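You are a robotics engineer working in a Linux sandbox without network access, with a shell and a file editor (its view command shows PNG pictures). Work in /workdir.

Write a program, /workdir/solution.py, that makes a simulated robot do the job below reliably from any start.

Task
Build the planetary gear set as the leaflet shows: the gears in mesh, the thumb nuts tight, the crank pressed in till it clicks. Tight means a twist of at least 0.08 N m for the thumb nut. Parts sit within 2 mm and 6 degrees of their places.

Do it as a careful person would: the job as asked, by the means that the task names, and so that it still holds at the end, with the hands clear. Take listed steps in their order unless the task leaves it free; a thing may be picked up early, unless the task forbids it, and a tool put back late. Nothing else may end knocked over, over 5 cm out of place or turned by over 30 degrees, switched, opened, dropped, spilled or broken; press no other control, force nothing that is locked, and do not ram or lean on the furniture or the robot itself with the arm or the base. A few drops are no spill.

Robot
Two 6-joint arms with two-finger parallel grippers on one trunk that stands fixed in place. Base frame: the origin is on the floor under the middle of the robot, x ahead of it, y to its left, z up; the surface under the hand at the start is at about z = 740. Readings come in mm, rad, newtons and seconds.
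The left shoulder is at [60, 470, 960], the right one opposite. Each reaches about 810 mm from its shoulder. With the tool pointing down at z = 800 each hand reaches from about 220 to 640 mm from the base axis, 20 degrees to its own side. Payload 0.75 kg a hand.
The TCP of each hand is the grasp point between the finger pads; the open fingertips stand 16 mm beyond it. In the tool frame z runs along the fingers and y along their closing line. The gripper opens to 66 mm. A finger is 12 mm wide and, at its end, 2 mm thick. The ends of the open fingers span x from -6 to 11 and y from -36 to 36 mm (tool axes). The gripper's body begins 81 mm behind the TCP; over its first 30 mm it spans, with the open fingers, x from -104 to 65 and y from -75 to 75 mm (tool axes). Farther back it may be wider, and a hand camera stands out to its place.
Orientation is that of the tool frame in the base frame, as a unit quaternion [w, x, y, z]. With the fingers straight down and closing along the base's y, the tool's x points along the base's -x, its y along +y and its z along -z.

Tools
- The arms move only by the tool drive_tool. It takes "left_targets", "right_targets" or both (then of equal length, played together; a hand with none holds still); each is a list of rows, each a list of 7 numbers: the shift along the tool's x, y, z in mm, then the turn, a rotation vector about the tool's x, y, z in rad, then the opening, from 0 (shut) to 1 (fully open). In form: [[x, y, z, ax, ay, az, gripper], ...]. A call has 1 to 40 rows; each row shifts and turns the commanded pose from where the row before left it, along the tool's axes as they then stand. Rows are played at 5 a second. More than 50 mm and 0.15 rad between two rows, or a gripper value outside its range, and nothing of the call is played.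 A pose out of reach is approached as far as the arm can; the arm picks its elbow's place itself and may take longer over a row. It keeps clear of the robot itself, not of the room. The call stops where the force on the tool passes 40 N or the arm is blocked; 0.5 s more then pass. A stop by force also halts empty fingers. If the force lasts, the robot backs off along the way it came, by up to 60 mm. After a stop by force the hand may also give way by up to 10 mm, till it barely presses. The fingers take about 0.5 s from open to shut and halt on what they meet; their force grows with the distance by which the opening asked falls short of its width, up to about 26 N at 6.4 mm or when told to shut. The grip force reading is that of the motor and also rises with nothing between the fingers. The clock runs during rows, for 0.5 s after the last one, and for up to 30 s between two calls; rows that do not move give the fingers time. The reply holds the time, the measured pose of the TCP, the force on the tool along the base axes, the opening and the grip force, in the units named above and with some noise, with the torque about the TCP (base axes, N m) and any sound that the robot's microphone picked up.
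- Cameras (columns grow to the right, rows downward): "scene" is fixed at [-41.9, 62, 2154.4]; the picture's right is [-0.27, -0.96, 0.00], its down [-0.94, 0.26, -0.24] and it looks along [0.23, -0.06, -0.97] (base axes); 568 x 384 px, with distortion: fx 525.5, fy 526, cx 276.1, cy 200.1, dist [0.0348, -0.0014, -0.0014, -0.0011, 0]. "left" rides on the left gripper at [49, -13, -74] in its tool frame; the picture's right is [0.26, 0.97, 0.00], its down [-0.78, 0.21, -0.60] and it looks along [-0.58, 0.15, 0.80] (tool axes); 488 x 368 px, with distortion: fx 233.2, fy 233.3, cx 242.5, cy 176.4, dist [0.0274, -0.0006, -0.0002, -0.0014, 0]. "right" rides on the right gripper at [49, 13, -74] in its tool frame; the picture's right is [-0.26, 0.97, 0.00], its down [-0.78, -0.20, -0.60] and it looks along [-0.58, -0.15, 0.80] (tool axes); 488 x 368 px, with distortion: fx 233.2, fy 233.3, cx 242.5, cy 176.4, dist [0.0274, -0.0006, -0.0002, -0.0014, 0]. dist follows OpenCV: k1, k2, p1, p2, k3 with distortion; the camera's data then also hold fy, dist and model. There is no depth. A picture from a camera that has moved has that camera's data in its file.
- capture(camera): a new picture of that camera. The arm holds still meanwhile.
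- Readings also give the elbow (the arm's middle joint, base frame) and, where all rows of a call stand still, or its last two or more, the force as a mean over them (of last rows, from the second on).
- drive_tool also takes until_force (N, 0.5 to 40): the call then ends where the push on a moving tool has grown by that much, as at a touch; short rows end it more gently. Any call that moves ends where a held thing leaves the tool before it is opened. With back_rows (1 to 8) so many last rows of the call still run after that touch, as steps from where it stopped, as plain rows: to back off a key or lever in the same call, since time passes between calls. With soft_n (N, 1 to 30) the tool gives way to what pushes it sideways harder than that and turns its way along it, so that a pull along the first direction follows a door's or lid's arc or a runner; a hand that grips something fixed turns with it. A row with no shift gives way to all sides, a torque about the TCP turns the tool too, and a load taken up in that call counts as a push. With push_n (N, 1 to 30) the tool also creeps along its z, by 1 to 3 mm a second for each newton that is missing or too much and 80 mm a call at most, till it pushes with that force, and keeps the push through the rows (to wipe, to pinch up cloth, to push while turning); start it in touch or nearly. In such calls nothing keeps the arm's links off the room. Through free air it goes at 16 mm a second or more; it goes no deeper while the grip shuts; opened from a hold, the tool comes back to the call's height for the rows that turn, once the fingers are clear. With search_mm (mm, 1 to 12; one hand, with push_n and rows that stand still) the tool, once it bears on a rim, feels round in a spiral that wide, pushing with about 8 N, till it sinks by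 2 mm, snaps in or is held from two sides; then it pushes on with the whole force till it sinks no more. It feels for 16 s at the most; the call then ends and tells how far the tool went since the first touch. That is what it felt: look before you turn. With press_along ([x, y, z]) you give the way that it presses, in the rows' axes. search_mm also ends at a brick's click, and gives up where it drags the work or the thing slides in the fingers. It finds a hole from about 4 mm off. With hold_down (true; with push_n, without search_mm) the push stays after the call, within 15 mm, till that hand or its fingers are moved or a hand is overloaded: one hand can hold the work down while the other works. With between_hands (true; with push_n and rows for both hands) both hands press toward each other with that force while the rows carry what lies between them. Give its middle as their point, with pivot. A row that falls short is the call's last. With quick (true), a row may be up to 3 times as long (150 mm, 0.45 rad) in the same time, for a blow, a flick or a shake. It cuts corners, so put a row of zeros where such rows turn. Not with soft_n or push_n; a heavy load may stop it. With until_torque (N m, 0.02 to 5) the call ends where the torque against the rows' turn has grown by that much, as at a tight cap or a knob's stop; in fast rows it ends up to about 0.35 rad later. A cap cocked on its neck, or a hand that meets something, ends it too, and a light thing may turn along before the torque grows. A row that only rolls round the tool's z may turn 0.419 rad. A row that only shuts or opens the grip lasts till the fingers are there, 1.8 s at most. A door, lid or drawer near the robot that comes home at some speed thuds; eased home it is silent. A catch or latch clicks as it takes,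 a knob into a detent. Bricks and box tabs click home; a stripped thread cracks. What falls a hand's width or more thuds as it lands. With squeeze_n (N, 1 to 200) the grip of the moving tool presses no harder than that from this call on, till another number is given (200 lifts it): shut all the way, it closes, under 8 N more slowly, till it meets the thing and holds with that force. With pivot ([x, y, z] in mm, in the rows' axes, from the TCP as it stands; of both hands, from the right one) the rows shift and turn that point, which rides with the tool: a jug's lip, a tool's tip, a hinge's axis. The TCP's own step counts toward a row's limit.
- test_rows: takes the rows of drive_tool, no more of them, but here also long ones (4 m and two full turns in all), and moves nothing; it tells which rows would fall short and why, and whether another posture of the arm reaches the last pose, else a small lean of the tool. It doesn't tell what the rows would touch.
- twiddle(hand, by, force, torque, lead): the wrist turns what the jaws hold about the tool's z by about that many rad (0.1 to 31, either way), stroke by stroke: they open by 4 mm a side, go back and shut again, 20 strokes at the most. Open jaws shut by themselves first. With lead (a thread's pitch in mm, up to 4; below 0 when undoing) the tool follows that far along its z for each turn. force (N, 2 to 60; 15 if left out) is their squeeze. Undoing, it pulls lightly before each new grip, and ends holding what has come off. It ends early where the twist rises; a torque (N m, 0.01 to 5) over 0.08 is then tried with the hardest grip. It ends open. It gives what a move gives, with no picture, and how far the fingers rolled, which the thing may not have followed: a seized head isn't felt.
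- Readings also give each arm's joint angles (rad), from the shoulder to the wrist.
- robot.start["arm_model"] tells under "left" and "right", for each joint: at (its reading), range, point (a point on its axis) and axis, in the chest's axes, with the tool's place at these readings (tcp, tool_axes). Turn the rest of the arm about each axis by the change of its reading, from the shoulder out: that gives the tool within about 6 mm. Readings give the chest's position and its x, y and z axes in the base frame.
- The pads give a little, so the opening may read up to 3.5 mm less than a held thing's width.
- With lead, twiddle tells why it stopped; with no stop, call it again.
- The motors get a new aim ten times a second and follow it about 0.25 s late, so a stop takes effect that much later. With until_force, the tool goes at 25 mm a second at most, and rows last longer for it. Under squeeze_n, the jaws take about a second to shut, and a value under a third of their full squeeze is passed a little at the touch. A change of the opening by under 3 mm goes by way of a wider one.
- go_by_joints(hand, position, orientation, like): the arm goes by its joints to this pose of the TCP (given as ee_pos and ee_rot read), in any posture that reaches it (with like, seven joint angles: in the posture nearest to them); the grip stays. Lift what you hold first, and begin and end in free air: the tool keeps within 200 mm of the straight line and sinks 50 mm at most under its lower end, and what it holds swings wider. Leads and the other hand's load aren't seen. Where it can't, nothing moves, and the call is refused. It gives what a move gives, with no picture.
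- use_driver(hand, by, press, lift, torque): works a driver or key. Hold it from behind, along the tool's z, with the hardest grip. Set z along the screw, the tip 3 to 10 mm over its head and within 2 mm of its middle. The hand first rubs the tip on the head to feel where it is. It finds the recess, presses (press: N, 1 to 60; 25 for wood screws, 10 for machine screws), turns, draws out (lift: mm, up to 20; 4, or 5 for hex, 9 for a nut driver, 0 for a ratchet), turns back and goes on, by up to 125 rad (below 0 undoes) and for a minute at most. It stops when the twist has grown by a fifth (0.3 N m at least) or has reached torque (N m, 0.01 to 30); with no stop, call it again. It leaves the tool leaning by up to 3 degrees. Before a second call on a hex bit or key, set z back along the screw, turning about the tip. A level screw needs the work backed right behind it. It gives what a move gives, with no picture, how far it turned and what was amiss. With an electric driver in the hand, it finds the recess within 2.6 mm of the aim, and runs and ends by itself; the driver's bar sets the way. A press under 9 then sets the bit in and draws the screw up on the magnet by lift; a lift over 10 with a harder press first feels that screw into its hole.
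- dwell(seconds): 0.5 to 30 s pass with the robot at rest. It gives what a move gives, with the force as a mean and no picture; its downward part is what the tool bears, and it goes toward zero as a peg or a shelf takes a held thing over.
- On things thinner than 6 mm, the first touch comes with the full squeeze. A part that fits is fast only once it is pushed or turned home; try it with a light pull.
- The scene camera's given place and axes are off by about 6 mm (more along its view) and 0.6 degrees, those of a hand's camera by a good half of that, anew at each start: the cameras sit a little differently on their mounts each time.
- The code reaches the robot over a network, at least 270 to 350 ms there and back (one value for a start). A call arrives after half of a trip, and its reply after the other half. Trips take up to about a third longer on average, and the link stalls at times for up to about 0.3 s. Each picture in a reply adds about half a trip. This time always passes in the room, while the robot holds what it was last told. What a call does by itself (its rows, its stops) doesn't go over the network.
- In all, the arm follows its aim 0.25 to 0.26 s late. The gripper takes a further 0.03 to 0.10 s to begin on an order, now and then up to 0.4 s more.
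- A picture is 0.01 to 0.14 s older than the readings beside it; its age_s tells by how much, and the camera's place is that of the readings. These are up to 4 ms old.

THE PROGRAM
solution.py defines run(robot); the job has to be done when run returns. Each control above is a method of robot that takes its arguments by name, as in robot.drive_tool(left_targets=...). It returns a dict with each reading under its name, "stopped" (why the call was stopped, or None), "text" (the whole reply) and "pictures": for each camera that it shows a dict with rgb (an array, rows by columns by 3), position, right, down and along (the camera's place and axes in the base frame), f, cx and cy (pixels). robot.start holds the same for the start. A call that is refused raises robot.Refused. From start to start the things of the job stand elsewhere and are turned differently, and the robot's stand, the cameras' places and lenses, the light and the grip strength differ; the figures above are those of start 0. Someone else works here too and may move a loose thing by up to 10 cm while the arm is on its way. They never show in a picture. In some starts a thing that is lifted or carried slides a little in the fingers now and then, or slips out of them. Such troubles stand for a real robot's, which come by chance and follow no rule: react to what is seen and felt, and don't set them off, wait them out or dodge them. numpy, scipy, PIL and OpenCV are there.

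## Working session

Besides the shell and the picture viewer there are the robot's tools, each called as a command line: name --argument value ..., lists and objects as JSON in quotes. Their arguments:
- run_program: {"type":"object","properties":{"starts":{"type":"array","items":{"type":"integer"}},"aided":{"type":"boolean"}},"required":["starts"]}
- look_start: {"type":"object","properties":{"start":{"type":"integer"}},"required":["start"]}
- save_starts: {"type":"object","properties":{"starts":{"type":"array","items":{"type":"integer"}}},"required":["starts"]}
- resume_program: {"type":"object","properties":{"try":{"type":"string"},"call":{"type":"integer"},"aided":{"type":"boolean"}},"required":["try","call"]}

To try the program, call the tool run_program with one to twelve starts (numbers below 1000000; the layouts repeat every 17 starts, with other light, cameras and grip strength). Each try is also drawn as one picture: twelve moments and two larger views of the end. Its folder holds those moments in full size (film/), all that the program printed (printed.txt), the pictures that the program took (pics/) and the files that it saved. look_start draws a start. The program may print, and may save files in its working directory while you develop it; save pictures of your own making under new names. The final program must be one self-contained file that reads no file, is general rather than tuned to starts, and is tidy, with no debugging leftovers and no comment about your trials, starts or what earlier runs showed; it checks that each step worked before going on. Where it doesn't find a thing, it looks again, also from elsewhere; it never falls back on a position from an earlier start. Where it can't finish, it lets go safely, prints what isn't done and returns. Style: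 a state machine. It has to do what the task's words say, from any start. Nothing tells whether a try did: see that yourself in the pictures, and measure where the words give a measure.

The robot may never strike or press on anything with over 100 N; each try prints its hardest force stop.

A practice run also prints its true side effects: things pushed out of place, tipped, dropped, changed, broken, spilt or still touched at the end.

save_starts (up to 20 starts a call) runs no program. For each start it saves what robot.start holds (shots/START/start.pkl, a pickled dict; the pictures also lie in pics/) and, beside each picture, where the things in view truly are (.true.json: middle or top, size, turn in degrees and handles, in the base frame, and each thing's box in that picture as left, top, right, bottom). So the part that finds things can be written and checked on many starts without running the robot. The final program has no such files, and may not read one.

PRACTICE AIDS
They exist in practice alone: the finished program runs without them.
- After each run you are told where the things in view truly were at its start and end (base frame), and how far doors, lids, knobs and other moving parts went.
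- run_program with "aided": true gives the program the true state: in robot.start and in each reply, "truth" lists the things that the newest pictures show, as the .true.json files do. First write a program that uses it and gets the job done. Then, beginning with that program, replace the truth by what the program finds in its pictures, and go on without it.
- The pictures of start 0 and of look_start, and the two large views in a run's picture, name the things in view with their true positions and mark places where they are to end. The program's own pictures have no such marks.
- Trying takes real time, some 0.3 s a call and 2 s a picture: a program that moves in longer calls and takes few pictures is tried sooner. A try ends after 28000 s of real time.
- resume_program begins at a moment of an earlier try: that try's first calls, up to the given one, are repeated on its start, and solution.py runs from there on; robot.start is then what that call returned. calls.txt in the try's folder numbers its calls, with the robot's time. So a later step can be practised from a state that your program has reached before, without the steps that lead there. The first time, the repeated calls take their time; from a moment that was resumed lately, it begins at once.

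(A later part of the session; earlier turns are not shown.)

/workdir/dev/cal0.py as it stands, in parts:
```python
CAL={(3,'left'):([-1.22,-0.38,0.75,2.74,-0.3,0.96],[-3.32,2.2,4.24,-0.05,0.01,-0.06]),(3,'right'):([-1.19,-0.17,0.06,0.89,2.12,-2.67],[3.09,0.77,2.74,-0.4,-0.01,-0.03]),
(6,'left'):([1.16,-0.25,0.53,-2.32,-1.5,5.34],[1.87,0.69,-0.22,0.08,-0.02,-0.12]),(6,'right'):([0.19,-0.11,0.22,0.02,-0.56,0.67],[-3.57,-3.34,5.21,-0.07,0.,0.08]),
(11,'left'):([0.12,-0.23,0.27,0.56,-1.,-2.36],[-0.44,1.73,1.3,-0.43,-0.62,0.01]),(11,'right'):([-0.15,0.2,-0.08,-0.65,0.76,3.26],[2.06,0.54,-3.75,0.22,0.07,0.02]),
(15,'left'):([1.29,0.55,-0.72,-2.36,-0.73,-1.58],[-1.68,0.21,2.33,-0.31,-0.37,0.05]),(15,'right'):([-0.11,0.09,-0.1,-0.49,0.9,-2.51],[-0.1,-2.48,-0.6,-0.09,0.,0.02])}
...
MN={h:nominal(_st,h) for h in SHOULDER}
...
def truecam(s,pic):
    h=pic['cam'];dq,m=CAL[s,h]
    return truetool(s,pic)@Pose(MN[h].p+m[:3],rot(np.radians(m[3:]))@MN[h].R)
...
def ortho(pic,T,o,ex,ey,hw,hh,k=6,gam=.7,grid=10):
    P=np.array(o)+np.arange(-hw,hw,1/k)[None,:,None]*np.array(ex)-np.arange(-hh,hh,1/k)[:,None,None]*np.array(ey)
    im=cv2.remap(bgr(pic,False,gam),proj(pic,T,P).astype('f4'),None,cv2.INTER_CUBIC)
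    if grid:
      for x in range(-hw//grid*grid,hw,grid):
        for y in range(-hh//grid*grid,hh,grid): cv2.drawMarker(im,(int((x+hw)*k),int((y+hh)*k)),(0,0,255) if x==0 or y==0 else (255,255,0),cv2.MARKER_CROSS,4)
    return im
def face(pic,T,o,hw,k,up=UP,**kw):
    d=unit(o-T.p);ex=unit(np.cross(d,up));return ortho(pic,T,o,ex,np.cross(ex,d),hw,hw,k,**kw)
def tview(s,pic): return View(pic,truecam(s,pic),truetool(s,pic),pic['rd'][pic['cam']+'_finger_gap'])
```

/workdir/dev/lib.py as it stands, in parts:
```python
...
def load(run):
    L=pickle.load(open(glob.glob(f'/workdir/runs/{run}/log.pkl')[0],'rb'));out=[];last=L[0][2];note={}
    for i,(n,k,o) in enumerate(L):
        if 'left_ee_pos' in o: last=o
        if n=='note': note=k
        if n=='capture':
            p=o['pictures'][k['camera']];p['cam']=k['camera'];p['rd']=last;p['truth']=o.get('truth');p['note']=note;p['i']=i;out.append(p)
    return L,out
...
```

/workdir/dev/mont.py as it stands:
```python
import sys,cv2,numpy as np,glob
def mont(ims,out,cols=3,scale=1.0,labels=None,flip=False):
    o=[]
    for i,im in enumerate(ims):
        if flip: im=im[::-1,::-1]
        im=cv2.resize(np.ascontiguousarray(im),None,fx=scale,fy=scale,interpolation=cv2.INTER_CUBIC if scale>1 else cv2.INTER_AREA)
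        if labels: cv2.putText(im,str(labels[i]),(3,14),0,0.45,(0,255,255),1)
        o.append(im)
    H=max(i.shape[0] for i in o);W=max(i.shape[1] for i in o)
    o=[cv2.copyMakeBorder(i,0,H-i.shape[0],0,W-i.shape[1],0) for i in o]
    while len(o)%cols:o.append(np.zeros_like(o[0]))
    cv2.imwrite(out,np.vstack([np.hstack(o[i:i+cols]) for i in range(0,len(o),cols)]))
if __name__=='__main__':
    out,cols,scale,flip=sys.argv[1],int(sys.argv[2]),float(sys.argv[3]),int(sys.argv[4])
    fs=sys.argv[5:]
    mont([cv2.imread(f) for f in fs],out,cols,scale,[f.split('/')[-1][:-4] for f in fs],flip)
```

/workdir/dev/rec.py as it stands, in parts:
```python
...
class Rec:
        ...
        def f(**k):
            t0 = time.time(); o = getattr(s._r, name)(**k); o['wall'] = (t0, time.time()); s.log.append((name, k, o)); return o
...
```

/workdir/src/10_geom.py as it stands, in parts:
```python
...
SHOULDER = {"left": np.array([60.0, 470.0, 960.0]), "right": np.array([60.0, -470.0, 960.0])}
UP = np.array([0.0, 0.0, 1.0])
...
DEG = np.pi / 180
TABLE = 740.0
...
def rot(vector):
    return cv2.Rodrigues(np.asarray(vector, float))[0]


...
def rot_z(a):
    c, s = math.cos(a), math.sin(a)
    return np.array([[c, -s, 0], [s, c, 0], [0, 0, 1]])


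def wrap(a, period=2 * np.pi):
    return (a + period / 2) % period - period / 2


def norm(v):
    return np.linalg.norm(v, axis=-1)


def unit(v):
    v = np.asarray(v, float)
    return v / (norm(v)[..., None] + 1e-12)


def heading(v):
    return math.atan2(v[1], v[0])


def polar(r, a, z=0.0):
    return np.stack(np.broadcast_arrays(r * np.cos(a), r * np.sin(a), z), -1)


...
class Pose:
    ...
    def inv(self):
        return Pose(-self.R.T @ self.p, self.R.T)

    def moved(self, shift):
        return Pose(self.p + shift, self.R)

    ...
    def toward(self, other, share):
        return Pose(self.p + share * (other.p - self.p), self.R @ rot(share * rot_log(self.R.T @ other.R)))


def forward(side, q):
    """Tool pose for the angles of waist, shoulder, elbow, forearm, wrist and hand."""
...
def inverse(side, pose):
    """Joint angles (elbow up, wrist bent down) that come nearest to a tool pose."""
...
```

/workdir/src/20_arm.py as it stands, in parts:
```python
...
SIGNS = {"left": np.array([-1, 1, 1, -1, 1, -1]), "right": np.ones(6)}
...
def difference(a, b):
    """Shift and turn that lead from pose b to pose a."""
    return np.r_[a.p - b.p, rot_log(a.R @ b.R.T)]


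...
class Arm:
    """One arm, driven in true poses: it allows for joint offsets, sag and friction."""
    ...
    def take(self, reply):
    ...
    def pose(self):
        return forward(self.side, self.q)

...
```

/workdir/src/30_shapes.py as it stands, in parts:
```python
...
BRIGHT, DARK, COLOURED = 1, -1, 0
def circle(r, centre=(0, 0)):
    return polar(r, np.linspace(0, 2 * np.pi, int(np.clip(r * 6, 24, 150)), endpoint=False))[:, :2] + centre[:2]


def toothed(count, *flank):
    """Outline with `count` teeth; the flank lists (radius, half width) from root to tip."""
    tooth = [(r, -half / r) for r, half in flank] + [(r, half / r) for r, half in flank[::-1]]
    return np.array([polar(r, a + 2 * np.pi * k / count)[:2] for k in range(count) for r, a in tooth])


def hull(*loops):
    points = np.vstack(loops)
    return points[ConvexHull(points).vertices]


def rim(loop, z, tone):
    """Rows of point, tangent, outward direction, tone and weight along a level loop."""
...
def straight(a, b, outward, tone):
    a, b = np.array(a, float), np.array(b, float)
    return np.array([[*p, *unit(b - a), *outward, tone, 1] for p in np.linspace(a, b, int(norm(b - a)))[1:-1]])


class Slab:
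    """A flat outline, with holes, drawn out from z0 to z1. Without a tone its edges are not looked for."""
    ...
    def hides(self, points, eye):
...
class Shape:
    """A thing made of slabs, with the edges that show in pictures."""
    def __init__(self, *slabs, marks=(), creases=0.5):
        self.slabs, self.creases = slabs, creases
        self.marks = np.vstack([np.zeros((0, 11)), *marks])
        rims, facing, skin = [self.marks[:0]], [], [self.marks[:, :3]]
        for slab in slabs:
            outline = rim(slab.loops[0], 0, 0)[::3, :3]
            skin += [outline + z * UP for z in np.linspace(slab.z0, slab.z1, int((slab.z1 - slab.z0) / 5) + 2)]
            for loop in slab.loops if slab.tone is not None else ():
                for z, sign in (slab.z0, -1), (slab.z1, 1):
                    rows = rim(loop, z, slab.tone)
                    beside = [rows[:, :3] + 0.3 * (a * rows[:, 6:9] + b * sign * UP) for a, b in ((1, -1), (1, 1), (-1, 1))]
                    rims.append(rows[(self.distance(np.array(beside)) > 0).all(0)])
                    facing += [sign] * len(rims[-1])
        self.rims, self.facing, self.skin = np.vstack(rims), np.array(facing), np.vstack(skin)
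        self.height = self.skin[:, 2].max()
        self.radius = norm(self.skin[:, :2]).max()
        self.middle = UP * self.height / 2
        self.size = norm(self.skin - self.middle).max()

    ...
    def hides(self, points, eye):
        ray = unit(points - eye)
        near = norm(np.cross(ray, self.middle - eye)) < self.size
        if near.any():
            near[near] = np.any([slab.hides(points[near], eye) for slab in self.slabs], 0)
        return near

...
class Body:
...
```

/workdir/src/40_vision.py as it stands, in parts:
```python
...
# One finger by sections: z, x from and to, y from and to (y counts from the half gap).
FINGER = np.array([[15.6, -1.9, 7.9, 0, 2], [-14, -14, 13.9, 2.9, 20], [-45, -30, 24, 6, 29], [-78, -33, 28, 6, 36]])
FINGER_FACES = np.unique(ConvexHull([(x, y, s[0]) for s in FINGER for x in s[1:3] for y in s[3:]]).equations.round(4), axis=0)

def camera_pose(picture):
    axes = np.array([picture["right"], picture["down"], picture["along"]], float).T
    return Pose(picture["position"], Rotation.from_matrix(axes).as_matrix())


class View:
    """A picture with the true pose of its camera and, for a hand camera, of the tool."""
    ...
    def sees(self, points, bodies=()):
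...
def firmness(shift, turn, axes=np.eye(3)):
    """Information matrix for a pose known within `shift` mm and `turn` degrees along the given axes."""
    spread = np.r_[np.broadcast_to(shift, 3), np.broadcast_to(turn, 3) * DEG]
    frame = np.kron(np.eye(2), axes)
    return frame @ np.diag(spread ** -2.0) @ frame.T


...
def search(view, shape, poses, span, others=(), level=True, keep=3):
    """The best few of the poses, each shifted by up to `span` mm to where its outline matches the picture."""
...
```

View /workdir/v/a.png

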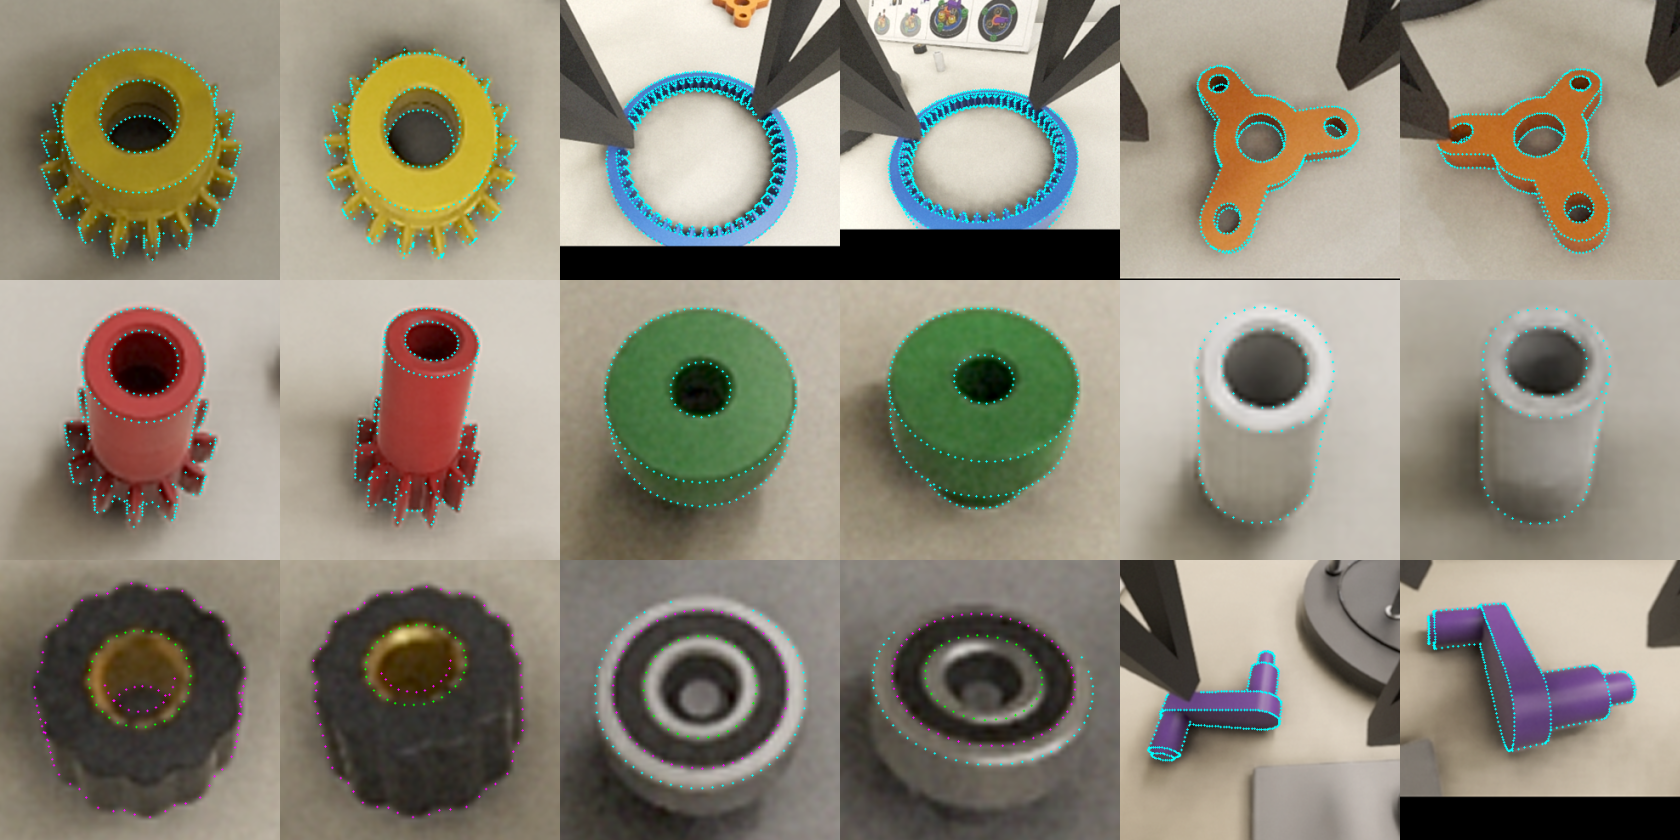

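```bash
cd /workdir && cat > dev/fing.py <<'EOF'
import sys; sys.path.insert(0,'dev')
from lib import *
exec(open('dev/cal0.py').read())
FG=FINGER if len(sys.argv)<2 else np.array(eval(sys.argv[1]))
ims=[]
def wire(p,cam,tool,gap,shift=(0,0)):
    o=tool([0,0,-20]);hw=55;k=4;up=-tool.R[:,2]
    im=face(p,cam,o,hw,k,up=up,grid=0,gam=.55);d=unit(o-cam.p);ex=unit(np.cross(d,up));ey=np.cross(ex,d)
    def px(P):
        r=P-cam.p;Q=cam.p+r*(norm(o-cam.p)/(r@d))[...,None]-o;return (np.stack([Q@ex+hw+shift[0],hw-Q@ey+shift[1]],-1)*k).round().astype('i4')
    for sg,col in((1,(0,255,0)),(-1,(0,255,255))):
        S=np.array([[(x,sg*(y+gap/2),s[0]) for x,y in((s[1],s[3]),(s[2],s[3]),(s[2],s[4]),(s[1],s[4]))] for s in FG]);U=px(tool(S))
        cv2.polylines(im,list(U),True,col);cv2.polylines(im,[np.ascontiguousarray(u) for u in U.transpose(1,0,2)],False,col)
    return im
for run,s,idx in (('008',3,(7,9,19)),('008',6,(17,19)),('006',3,(0,1,2,3,4,7,9))):
    L,P=load(f'{run}_start{s}')
    for i in idx:
        p=P[i];h='left' if p['cam']=='right' else 'right'
        class R0: start=p['rd']
        a=Arm(R0,h);a.offsets=np.radians(CAL[s,h][0])*SIGNS[h];ims.append(wire(p,truecam(s,p),a.pose.moved([0,0,.77]),a.gap))
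mont(ims,'v/a.png',4)
EOF
python dev/fing.py
```

```text
(no output)
```

View /workdir/v/a.png

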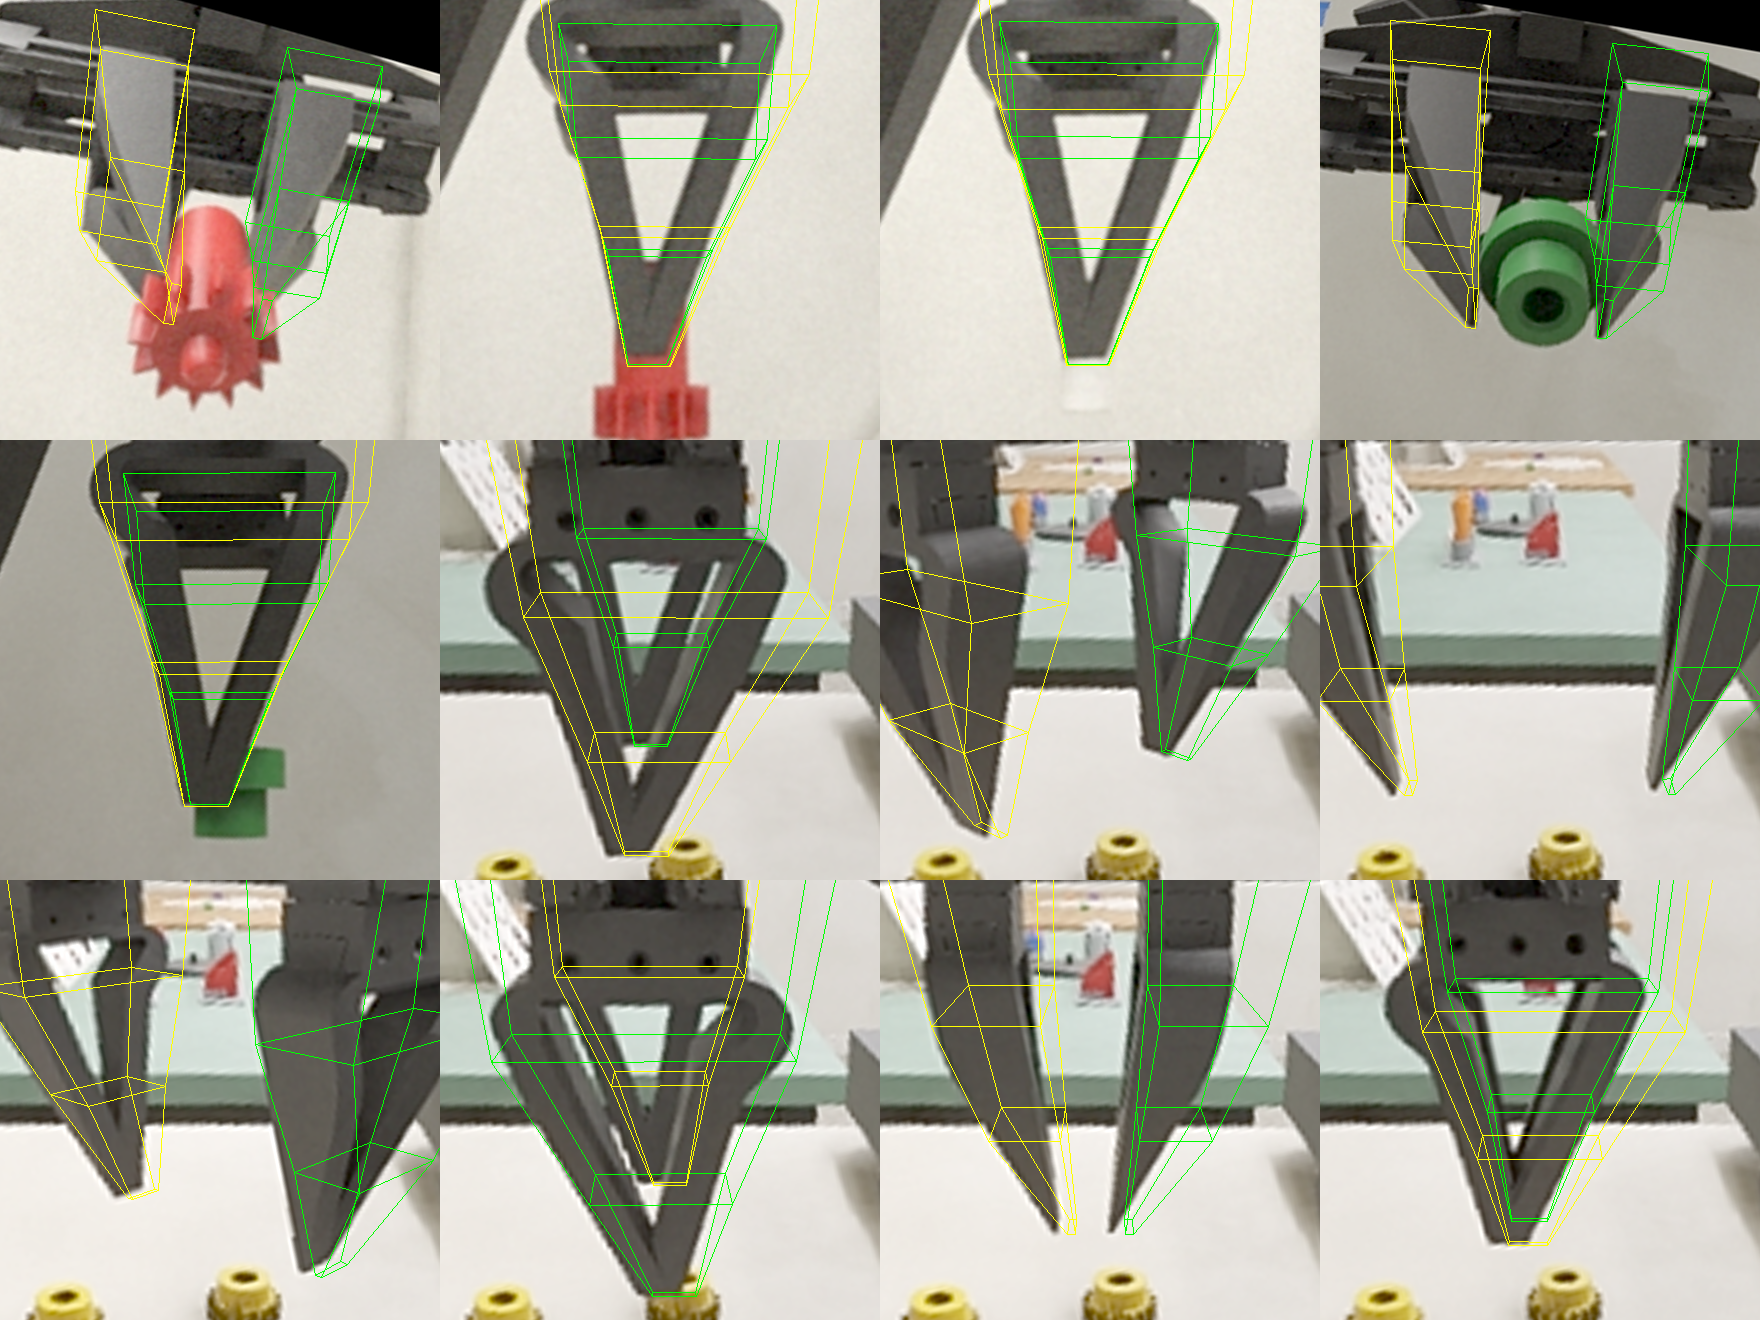

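```bash
cd /workdir && python - <<'EOF'
s=open('src/40_vision.py').read()
s=s.replace("FINGER = np.array([[15.6, -1.9, 7.9, 0, 2], [-14, -14, 13.9, 2.9, 20], [-45, -30, 24, 6, 29], [-78, -33, 28, 6, 36]])",
"FINGER = np.array([[15.6, -1.9, 7.9, 0, 2], [-14, -13.5, 13.9, 2.9, 15.2], [-30, -20.5, 17.5, 4.5, 21],\n                   [-45, -29, 26, 6, 25], [-78, -27, 27, 5, 26]])")
s=s.replace("""FINGER_FACES = np.unique(ConvexHull([(x, y, s[0]) for s in FINGER for x in s[1:3] for y in s[3:]]).equations.round(4), axis=0)""",
"""FINGER_FACES = np.unique(ConvexHull([(x, y, s[0]) for s in FINGER[:4] for x in s[1:3] for y in s[3:]])
                         .equations.round(4), axis=0)""")
open('src/40_vision.py','w').write(s)
import sys; sys.path.insert(0,'dev')
from lib import *
exec(open('dev/cal0.py').read())
ims=[]
for s,c,yaw in ((3,(306,253.5),0),(6,(478,216),14),(15,(413,218.5),2)):
    L,P=load(f'005_start{s}');L,P2=load(f'008_start{s}');P=[p for p in P+P2 if p['cam']=='left']
    T=Pose([*c,746],rot_z(yaw*DEG));G=T(np.array([[x,y,0] for x in range(-20,120,10) for y in range(-85,86,10)]))
    P.sort(key=lambda p:-tview(s,p).sees(G).mean()+norm(truecam(s,p).p-G.mean(0))/1000)
    for p in P[:2]: ims.append(ortho(p,truecam(s,p),T([40,0,0]),-T.R[:,1],T.R[:,0],100,90,3))
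mont(ims,'v/a.png',3)
import json,collections
H=collections.defaultdict(list)
def stats(p,cam,truth):
    im=p['rgb'].astype('f4');g=im.mean(2);sat=(im.max(2)-im.min(2))/(im.max(2)+1);m=(g>np.percentile(g,60))&(sat<.35);w=np.median(im[m],0);hsv=cv2.cvtColor(im/w,cv2.COLOR_RGB2HSV)
    for t in truth:
        if 'box' in t and t['name'] in('ring gear','planet gear','guide roller','sun gear','spider plate','crank','thumb nut'):
            l,u,r,b=t['box'];c=hsv[u:b+1,l:r+1].reshape(-1,3);c=c[(c[:,1]>.35)&(c[:,1]*c[:,2]>.1)]
            if len(c)>20: H[t['name']].append(np.r_[np.percentile((c[:,0]+40)%360-40,[25,50,75]),np.median(c[:,1:],0)])
for s in range(17):
    st=pickle.load(open(f'shots/{s}/start.pkl','rb'))
    for cam,p in st['pictures'].items(): stats(p,cam,json.load(open(f'shots/{s}/pics/000_{cam}.true.json'))['things'])
for s in (3,6,11,15):
    for p in load(f'005_start{s}')[1]: stats(p,p['cam'],p['truth'])
for k,v in H.items(): print(k,len(v),np.percentile(v,3,0),np.median(v,0),np.percentile(v,97,0))
EOF
```

```text
ring gear 32 [220.37 221.26 223.     0.54   0.56] [223.4  224.35 225.51   0.67   0.73] [225.18 226.34 227.76   0.72   0.8 ]
planet gear 76 [40.26 43.5  47.08  0.61  0.51] [44.31 48.26 51.6   0.72  0.75] [48.24 50.63 53.04  0.81  0.89]
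guide roller 80 [110.18 117.23 120.89   0.44   0.5 ] [118.73 123.2  125.76   0.55   0.63] [125.17 127.25 129.56   0.6    0.76]
sun gear 26 [0.44 1.73 3.7  0.55 0.43] [2.05 3.71 6.17 0.68 0.65] [3.53 4.89 8.33 0.79 0.84]
spider plate 4 [22.05 24.32 25.76  0.64  0.98] [22.74 24.71 25.83  0.71  1.01] [25.53 26.65 27.37  0.77  1.03]
```

View /workdir/v/a.png

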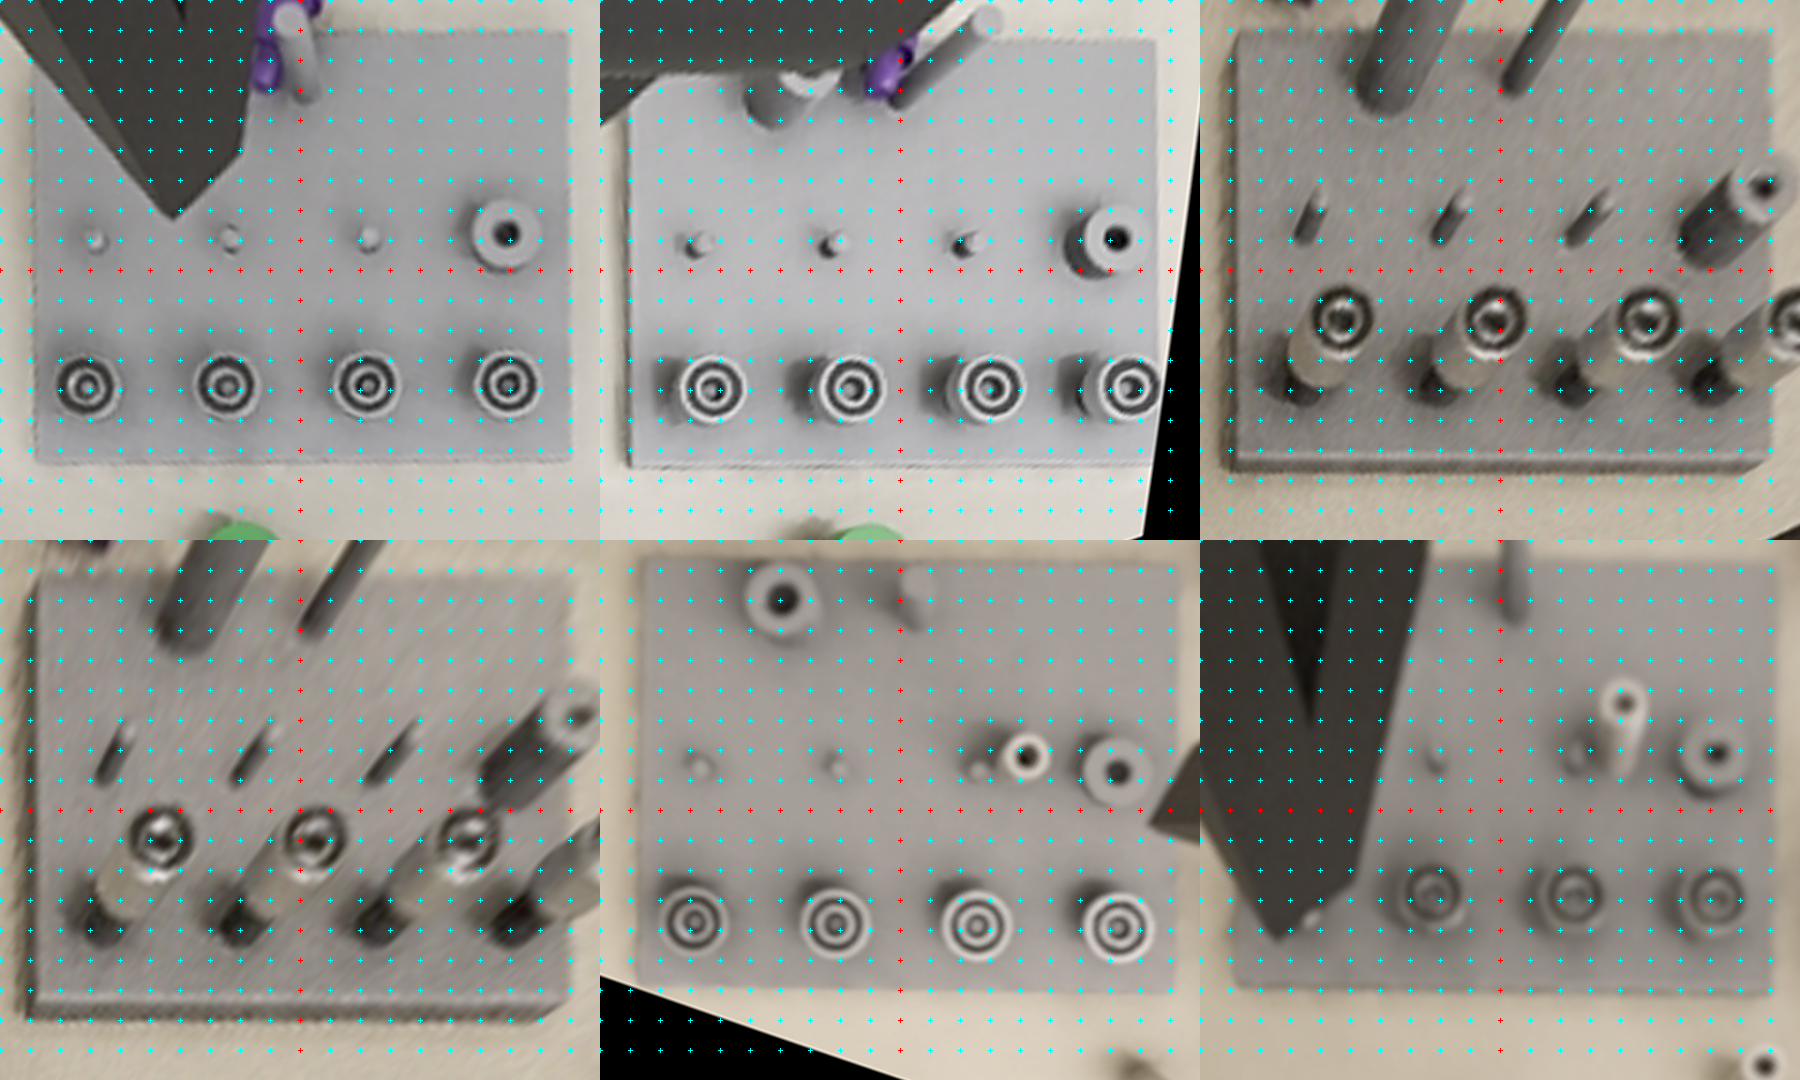

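```bash
cd /workdir && cat > src/50_parts.py <<'EOF'


# ---------------------------------------------------------------- the gear set

STUDS = polar(30, np.arange(3) * 120 * DEG)
PINS = polar(65.5, (60 + np.arange(3) * 120) * DEG)
CENTRE = np.zeros((1, 3))
STUD_TOP, PIN_TOP, PLATE_TOP = 70.7, 40.0, 17.0

BASE = Shape(
    Slab(0, PLATE_TOP, circle(81.85), tone=DARK),
    *[Slab(PLATE_TOP, STUD_TOP, circle(3.6, s), tone=None) for s in STUDS],
    *[Slab(59.3, 70, circle(4, s), tone=BRIGHT) for s in STUDS],
    *[Slab(PLATE_TOP, 39.5, circle(4, p), tone=None) for p in PINS],
    marks=[rim(circle(11.2), PLATE_TOP, DARK), *[rim(circle(6, s), 18.7, BRIGHT) for s in STUDS],
           *[rim(circle(3.8, p), 39.5, BRIGHT) for p in PINS]],
    creases=0)

TRAY_TOP, PEG_TOP = 6.0, 13.0
TRAY_PEGS = np.array([[-48.5, y, PEG_TOP] for y in (-67.5, -22.5, 22.5, 67.5)])
TRAY = Shape(
    Slab(0, TRAY_TOP, np.array([[-71.5, -89], [71.5, -89], [71.5, 89], [-71.5, 89]]), tone=DARK),
    *[Slab(TRAY_TOP, 19, circle(3, (x, y)), tone=None) for x in (-48.5, 0.5) for y in TRAY_PEGS[:, 1]],
    Slab(TRAY_TOP, 21, circle(11, (0.5, -67.5)), tone=None),
    Slab(TRAY_TOP, 32, circle(11, (53, 40.5)), tone=None),
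    Slab(TRAY_TOP, 52, circle(4, (53, -1.5)), tone=None),
    marks=[rim(circle(4.3, (0.5, -67.5)), 21, DARK), rim(circle(5.2, (53, 40.5)), 32, DARK)],
    creases=0)


def hue_test(hue, width):
    return lambda h, s, v: (np.abs(wrap(h - hue, 360)) < width) & (s > 0.33) & (s * v > 0.05)


class Kind:
    """A sort of part. Its frame has z up, as assembled, and the origin under its axis.

    colour: test on hue, saturation and value, taken relative to the table
    period: the turn about z after which it looks the same (0: round)
    rests:  the directions in which gravity points when it lies still, the usual ones first
    grips:  (point that the fingertips pinch, width there, heading of the closing line or None for any)
    seat:   height of its origin in the assembly
    """

    def __init__(self, name, shape, colour, period, rests, grips, seat, coloured=True, usual=1):
        self.name, self.shape, self.colour, self.coloured = name, shape, colour, coloured
        self.period, self.grips, self.seat, self.usual = period * DEG, grips, seat, usual
        self.rests = [Rotation.align_vectors([-UP], [unit(down)])[0].as_matrix() for down in rests]

    def poses(self, spot, unusual=False):
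        """The ways in which it may lie with its middle over a spot."""
        for R in self.rests if unusual else self.rests[:self.usual]:
            period = self.period if abs(R[2, 2]) > 0.99 else 2 * np.pi
            for yaw in np.linspace(0, period, max(4, round(period / (15 * DEG))) if period else 1, endpoint=False):
                turned = rot_z(yaw) @ R
                middle = turned @ self.shape.middle
                yield Pose(spot - [middle[0], middle[1], (self.shape.skin @ turned[2]).min()], turned)


UPRIGHT, INVERTED = (0, 0, -1), (0, 0, 1)

BEARING = Kind(
    "ball bearing",
    Shape(Slab(0, 6.5, circle(11), circle(4), tone=None), creases=0,
          marks=[rim(circle(11), 6.5, COLOURED), rim(circle(9.17), 7, DARK), rim(circle(5.92), 7, BRIGHT)]),
    lambda h, s, v: s < 0.4, 0, [UPRIGHT, (1, 0, 0)], [((0, 0, 2.5), 22, None)], 19, coloured=False)
RING = Kind(
    "ring gear",
    Shape(Slab(0, 13.8, circle(56.3), circle(50.8)), Slab(1.2, 12, circle(53), toothed(48, (50.8, 2), (47, 0.75)))),
    hue_test(224, 20), 7.5, [UPRIGHT], [((51.6, 0, 5), 9.3, 0)], 19)
ROLLER = Kind(
    "guide roller",
    Shape(Slab(0, 11.9, circle(9), circle(4.3)), Slab(11.9, 20.9, circle(13.55), circle(4.3))),
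    hue_test(123, 35), 0, [UPRIGHT, INVERTED, (1, 0, 0), (1, 0, -0.38)], [((0, 0, 15.5), 27, None)], 19)
PLANET = Kind(
    "planet gear",
    Shape(Slab(0, 1.55, circle(15), circle(11), tone=None),
          Slab(1.55, 11.6, toothed(18, (15.55, 1.02), (17.6, 1.4), (19.62, 0.48)), circle(11)),
          Slab(7.75, 23.1, circle(14), circle(7.14))),
    hue_test(50, 14), 20, [UPRIGHT, INVERTED, (1, 0, 0), (1, 0, 0.48)], [((0, 0, 15), 28, None)], 19)
SUN = Kind(
    "sun gear",
    Shape(Slab(0, 6, circle(3.9)), Slab(7.85, 17.5, toothed(12, (9.4, 1.07), (11.6, 1.33), (13.54, 0.41))),
          Slab(6, 35, circle(9)), Slab(35, 46.8, circle(9), circle(5.13))),
    hue_test(1, 13), 30, [UPRIGHT, INVERTED, (1, 0, 0.15)], [((0, 0, 37), 18, None), ((0, 0, 41.5), 18, None)], 12.5)
SLEEVE = Kind(
    "spacer sleeve", Shape(Slab(0, 25, circle(6.5), circle(4.17))),
    lambda h, s, v: (s < 0.25) & (v > 0.55), 0, [UPRIGHT, (1, 0, 0)], [((0, 0, 18.5), 13, None)], 26, coloured=False)
SPIDER = Kind(
    "spider plate",
    Shape(Slab(0, 8.9, circle(18), circle(9.5)),
          *[Slab(0, 8.9, hull(circle(9, (30, 0)), [(12, 9), (12, -9)]) @ rot_z(-heading(s))[:2, :2], circle(4.4, s))
            for s in STUDS]),
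    hue_test(25, 11), 120, [UPRIGHT], [((10.5, 0, 3), 57, 0)], 51.7)
NUT = Kind(
    "thumb nut",
    Shape(Slab(0, 1.6, circle(8), tone=None), Slab(1.6, 13.55, toothed(12, (11.27, 2.6), (11.94, 1)), tone=DARK),
          marks=[rim(circle(5.78), 13.55, BRIGHT)], creases=0),
    lambda h, s, v: (v < 0.5) | (s > 0.3), 30, [UPRIGHT, (1, 0, 0)], [((0, 0, 4), 23.8, None)], 60.7, coloured=False)
CRANK = Kind(
    "crank",
    Shape(Slab(0, 1.4, circle(3.3)), Slab(1.4, 12, circle(4.7)), Slab(12, 32, circle(7.8)),
          Slab(32, 42, hull(circle(10.9), circle(8, (42, 0)))),
          Slab(42, 60, circle(7, (42, 0))), Slab(60, 61.9, circle(5, (42, 0)))),
    hue_test(274, 25), 360, [(0.09, 1, 0), (0.09, -1, 0)], [((42, 0, 52), 14, 0), ((0, 0, 22), 15.6, 0)], 47.3, usual=2)

KINDS = [RING, PLANET, ROLLER, SUN, SPIDER, CRANK, NUT, BEARING, SLEEVE]
EOF
cat > src/60_eye.py <<'EOF'


# ---------------------------------------------------------------- hand cameras and their calibration

def finger_edges(gap):
    lines = [((-1.88, 0, 15.62), (-16.44, 4.01, -25), (-1, -1, 0)), ((-1.88, 0, 15.62), (7.88, 0, 15.62), (0, -1, 1)),
             ((7.88, 2, 15.62), (13.86, 14.92, -14), (1, 0, 1))]
    return Shape(marks=[straight(*(np.array(line) + [[0, gap / 2, 0]] * np.array([[1], [1], [0]])) * [1, side, 1], DARK)
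                        for line in lines for side in (1, -1)])


class Eye:
    """The camera on one hand."""

    def __init__(self, arm):
        self.arm = arm
        self.stated = Pose()
        self.samples = 0
        self.error = np.zeros(6)

    @property
    def mount(self):
        return Pose(self.stated.p + self.error[:3], rot(self.error[3:]) @ self.stated.R)

    def tool(self, told):
        """True tool pose for a camera pose as the robot tells it."""
        return forward(self.arm.side, inverse(self.arm.side, told @ self.stated.inv()) + self.arm.offsets)

    def view(self, picture, gap):
        tool = self.tool(camera_pose(picture))
        return View(picture, tool @ self.mount, tool, gap)

    def look(self):
        picture = self.arm.robot.capture(camera=self.arm.side)["pictures"][self.arm.side]
        if self.samples < 6:
            self.samples += 1
            self.stated = self.stated.toward(forward(self.arm.side, self.arm.reading).inv() @ camera_pose(picture),
                                             1 / self.samples)
        return self.view(picture, self.arm.gap)


class Calibration:
    """Finds joint offsets and camera mounts from pictures of the base and of the fingers."""

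    SPREAD = np.r_[np.array([1, 0.5, 0.6, 2, 1.3, 3]) * DEG, [3, 3, 3], np.full(3, 0.3 * DEG)]

    def __init__(self, eyes):
        self.eyes = eyes
        self.sightings = []
        self.stands = []
        self.table = TABLE

    def stand(self, index=-1):
        x, y, yaw = self.stands[index]
        return Pose([x, y, self.table], rot_z(yaw))

    def new_stand(self, pose):
        self.stands.append([pose.p[0], pose.p[1], heading(pose.R[:, 0])])

    def record(self, eye, view, fit, pivot, stand):
        spread = np.linalg.inv(fit.information + firmness(50, 30)) + np.linalg.inv(firmness(0.12, 0.06))
        self.sightings.append((eye, camera_pose(view.picture), view.camera.inv() @ fit.pose @ Pose(pivot), Pose(pivot),
                               np.linalg.cholesky(np.linalg.inv(spread)).T, stand))

    def add(self, eye, view, first=False):
        """Uses a picture if the base is found in it; `first` where its turn is not known yet."""
        seen = sum(s[0] is eye and s[-1] is not None for s in self.sightings)
        turns = range(0, 120, 6) if first else (-6, -3, 0, 3, 6) if seen < 3 else (0,)
        guesses = search(view, BASE, [self.stand() @ Pose(R=rot_z(a * DEG)) for a in turns], 50 if seen < 3 else 15)
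        fits = [Fit(view, Body(BASE, pose), firmness(15, 5), windows=(12, 8, 5, 3, 2, 1.5)) for pose in guesses]
        fit = max(fits, key=lambda f: f.support, default=None)
        if fit is None or fit.quality < 0.6 or fit.support < 100:
            return False
        if first:
            self.stands[-1][2] = heading(fit.pose.R[:, 0])
        self.record(eye, view, fit, BASE.middle, len(self.stands) - 1)
        fingers = Fit(View(view.picture, view.camera), Body(finger_edges(view.gap), view.tool), firmness(3, 0.4),
                      windows=(25, 15, 8, 4, 2, 1.5) if seen < 2 else (6, 3, 2, 1.5), pivot=np.zeros(3))
        if fingers.quality > 0.75:
            self.record(eye, view, fingers, np.zeros(3), None)
        self.solve()
        return True

    def misfit(self, values):
        for eye, own in zip(self.eyes, values[:24].reshape(2, 12) * self.SPREAD):
            eye.arm.offsets, eye.error = own[:6], own[6:]
        self.table, self.stands = values[24], values[25:].reshape(-1, 3).tolist()
        misses = [values[:24], [(self.table - TABLE) / 1.5]]
        for eye, told, seen, pivot, weight, stand in self.sightings:
            tool = eye.tool(told)
            miss = weight @ difference(tool @ eye.mount @ seen, (tool if stand is None else self.stand(stand)) @ pivot)
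            misses.append(miss / (1 + miss @ miss / 25) ** 0.25)
        return np.concatenate(misses)

    def solve(self):
        own = [np.r_[eye.arm.offsets, eye.error] / self.SPREAD for eye in self.eyes]
        start = np.concatenate(own + [[self.table], *self.stands])
        self.misfit(least_squares(self.misfit, start, method="lm", ftol=1e-3, x_scale="jac").x)
EOF
python - <<'EOF'
s=open('src/30_shapes.py').read()
s=s.replace("""        self.middle = UP * self.height / 2
""","""        self.middle = (self.skin.min(0) + self.skin.max(0)) / 2
""")
s=s.replace("        if near.any():\n            near[near] = np.any([slab.hides(points[near], eye) for slab in self.slabs], 0)","        if near.any():\n            near[near] = np.any([slab.hides(points[near], eye) for slab in self.slabs], 0)")
open('src/30_shapes.py','w').write(s)
EOF
cat > dev/t_cal.py <<'EOF'
import sys; sys.path.insert(0,'dev')
from lib import *
exec(open('dev/cal0.py').read())
class Fake:
    def capture(s,camera): return {'pictures':{camera:s.p}}
for s in (3,6,11,15):
  L,P=load(f'005_start{s}');r=Fake();r.start=L[0][2];t=r.start['truth'][0]
  for sub in (range(12),(0,1,2,3,4,9)):
    E=[Eye(Arm(r,h)) for h in SHOULDER];C=Calibration(E);C.new_stand(Pose(np.array(t['centre'])+[12,-12,0]));t0=time.time();ok=[]
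    for e,i0 in zip(E,(6,22)):
        for i in sub:
            r.p=P[i0+i];e.arm.take(r.p['rd']);ok.append(int(C.add(e,e.look(),not C.sightings)))
    print(s,ok,len(C.sightings),round(time.time()-t0,1),round(C.table,2),np.array(C.stands[0])/[1,1,DEG],t['centre'],(t['yaw']+90)%120)
    for e in E: h=e.arm.side;print('   ',e.arm.offsets*SIGNS[h]/DEG-CAL[s,h][0],e.error/[1,1,1,DEG,DEG,DEG]-CAL[s,h][1],difference(e.stated,MN[h])*[1,1,1,1e3,1e3,1e3])
EOF
python dev/t_cal.py
```

```text
3 [1, 1, 1, 1, 1, 1, 1, 1, 1, 1, 1, 1, 1, 1, 1, 1, 1, 1, 1, 1, 1, 1, 1, 1] 48 8.8 740.15 [384.44  25.36 113.03] [388.0, 29.0, 775.0] 114.0
    [ 0.58  0.18 -0.29 -0.16  0.16 -0.26] [-0.19  0.5  -1.06  0.19  0.01  0.18] [ 0.02 -0.04  0.48 -1.9  -2.13  1.65]
    [ 0.03 -0.38  0.55  0.13  0.18 -0.17] [ 0.65  0.47 -0.38  0.11 -0.13  0.24] [ 0.19  0.29  0.15  1.36 -2.5   1.53]
3 [1, 1, 1, 1, 1, 1, 1, 1, 1, 1, 1, 1] 24 3.5 739.6 [384.9   25.5  112.95] [388.0, 29.0, 775.0] 114.0
    [ 0.57  0.29 -0.39 -0.21  0.19 -0.3 ] [-0.29  0.69 -1.1   0.19  0.04  0.21] [ 0.15 -0.16  0.5  -1.1  -2.51  1.32]
    [-0.01 -0.29  0.5   0.13  0.14 -0.14] [ 0.62  0.61 -0.39  0.14 -0.15  0.26] [ 0.27  0.24  0.24  1.87 -3.52  1.53]
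6 [1, 1, 1, 1, 1, 1, 1, 1, 1, 1, 1, 1, 1, 1, 1, 1, 1, 1, 1, 1, 1, 1, 1, 1] 48 7.7 739.82 [417.39   2.38   3.06] [414.0, 2.0, 775.0] 3.0
    [-0.31  0.04 -0.17  0.06  0.01  0.1 ] [-0.26 -0.13  0.24 -0.1   0.    0.09] [ 0.09 -0.23 -0.06  1.18 -0.39  1.01]
    [-0.27  0.2  -0.39 -0.    0.04 -0.06] [ 0.    0.34 -0.16  0.01  0.02 -0.02] [ 0.08 -0.2   0.17  1.65 -0.7   1.9 ]
6 [1, 1, 1, 1, 1, 1, 1, 1, 1, 1, 1, 1] 24 3.8 739.87 [417.61   2.54   3.02] [414.0, 2.0, 775.0] 3.0
    [-0.32  0.04 -0.18  0.04  0.01  0.1 ] [-0.31 -0.02  0.16 -0.08  0.04  0.13] [ 0.2  -0.27 -0.03  1.89 -0.9   0.69]
    [-0.27  0.21 -0.44 -0.01  0.03 -0.04] [-0.05  0.46 -0.02  0.02  0.05 -0.01] [ 0.14 -0.31  0.06  2.45 -1.53  1.82]
11 [1, 1, 1, 1, 1, 1, 1, 1, 1, 1, 1, 1, 1, 1, 1, 1, 1, 1, 1, 1, 1, 1, 1, 1] 46 9.6 740.44 [440.87  40.16 112.72] [440.0, 45.0, 775.0] 113.0
    [ 0.27  0.08 -0.35  0.01 -0.11  0.11] [-0.72  0.05  0.36 -0.06  0.15  0.09] [-0.02 -0.21  0.38  1.11 -1.5   0.35]
    [-0.28 -0.4   0.49 -0.15  0.18 -0.51] [ 0.65 -0.13 -0.11 -0.18 -0.15  0.38] [ 0.1  -0.37 -0.09  1.2  -1.55  1.42]
11 [1, 1, 1, 1, 1, 1, 1, 1, 1, 1, 1, 1] 22 3.5 740.42 [441.25  40.55 112.68] [440.0, 45.0, 775.0] 113.0
    [ 0.23  0.07 -0.36 -0.02 -0.08  0.1 ] [-0.69  0.22  0.38 -0.02  0.17  0.13] [ 0.03 -0.28  0.31  1.82 -2.22  0.24]
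    [-0.3  -0.28  0.33 -0.14  0.22 -0.58] [ 0.5   0.14 -0.34 -0.17 -0.16  0.43] [ 0.29 -0.56  0.2   2.65 -2.06  0.99]
15 [1, 1, 1, 1, 1, 1, 1, 1, 1, 1, 1, 1, 1, 1, 1, 1, 1, 1, 1, 1, 1, 1, 1, 1] 48 8.7 740.42 [424.26  23.9   30.94] [423.0, 27.0, 775.0] 32.0
    [ 0.13 -0.17  0.01 -0.04 -0.24  0.02] [-0.84  0.33  0.78  0.06  0.2   0.15] [ 0.07 -0.05  0.26  0.45 -2.45 -0.69]
    [-0.32 -0.1   0.02  0.08  0.22 -0.06] [ 0.19  0.56 -0.62  0.07 -0.03  0.15] [ 0.2  -0.34  0.23  1.19 -2.16  0.66]
15 [1, 1, 1, 1, 1, 1, 1, 1, 1, 1, 1, 1] 24 3.7 740.3 [424.2   24.03  30.97] [423.0, 27.0, 775.0] 32.0
    [ 0.13 -0.2   0.07 -0.05 -0.25  0.05] [-0.94  0.48  0.78  0.08  0.22  0.18] [ 0.23 -0.17  0.23  0.94 -3.12 -0.88]
    [-0.3  -0.09  0.05  0.07  0.19  0.01] [ 0.    0.5  -0.61  0.09 -0.01  0.12] [ 0.43 -0.29  0.23  1.04 -2.68  1.14]
```

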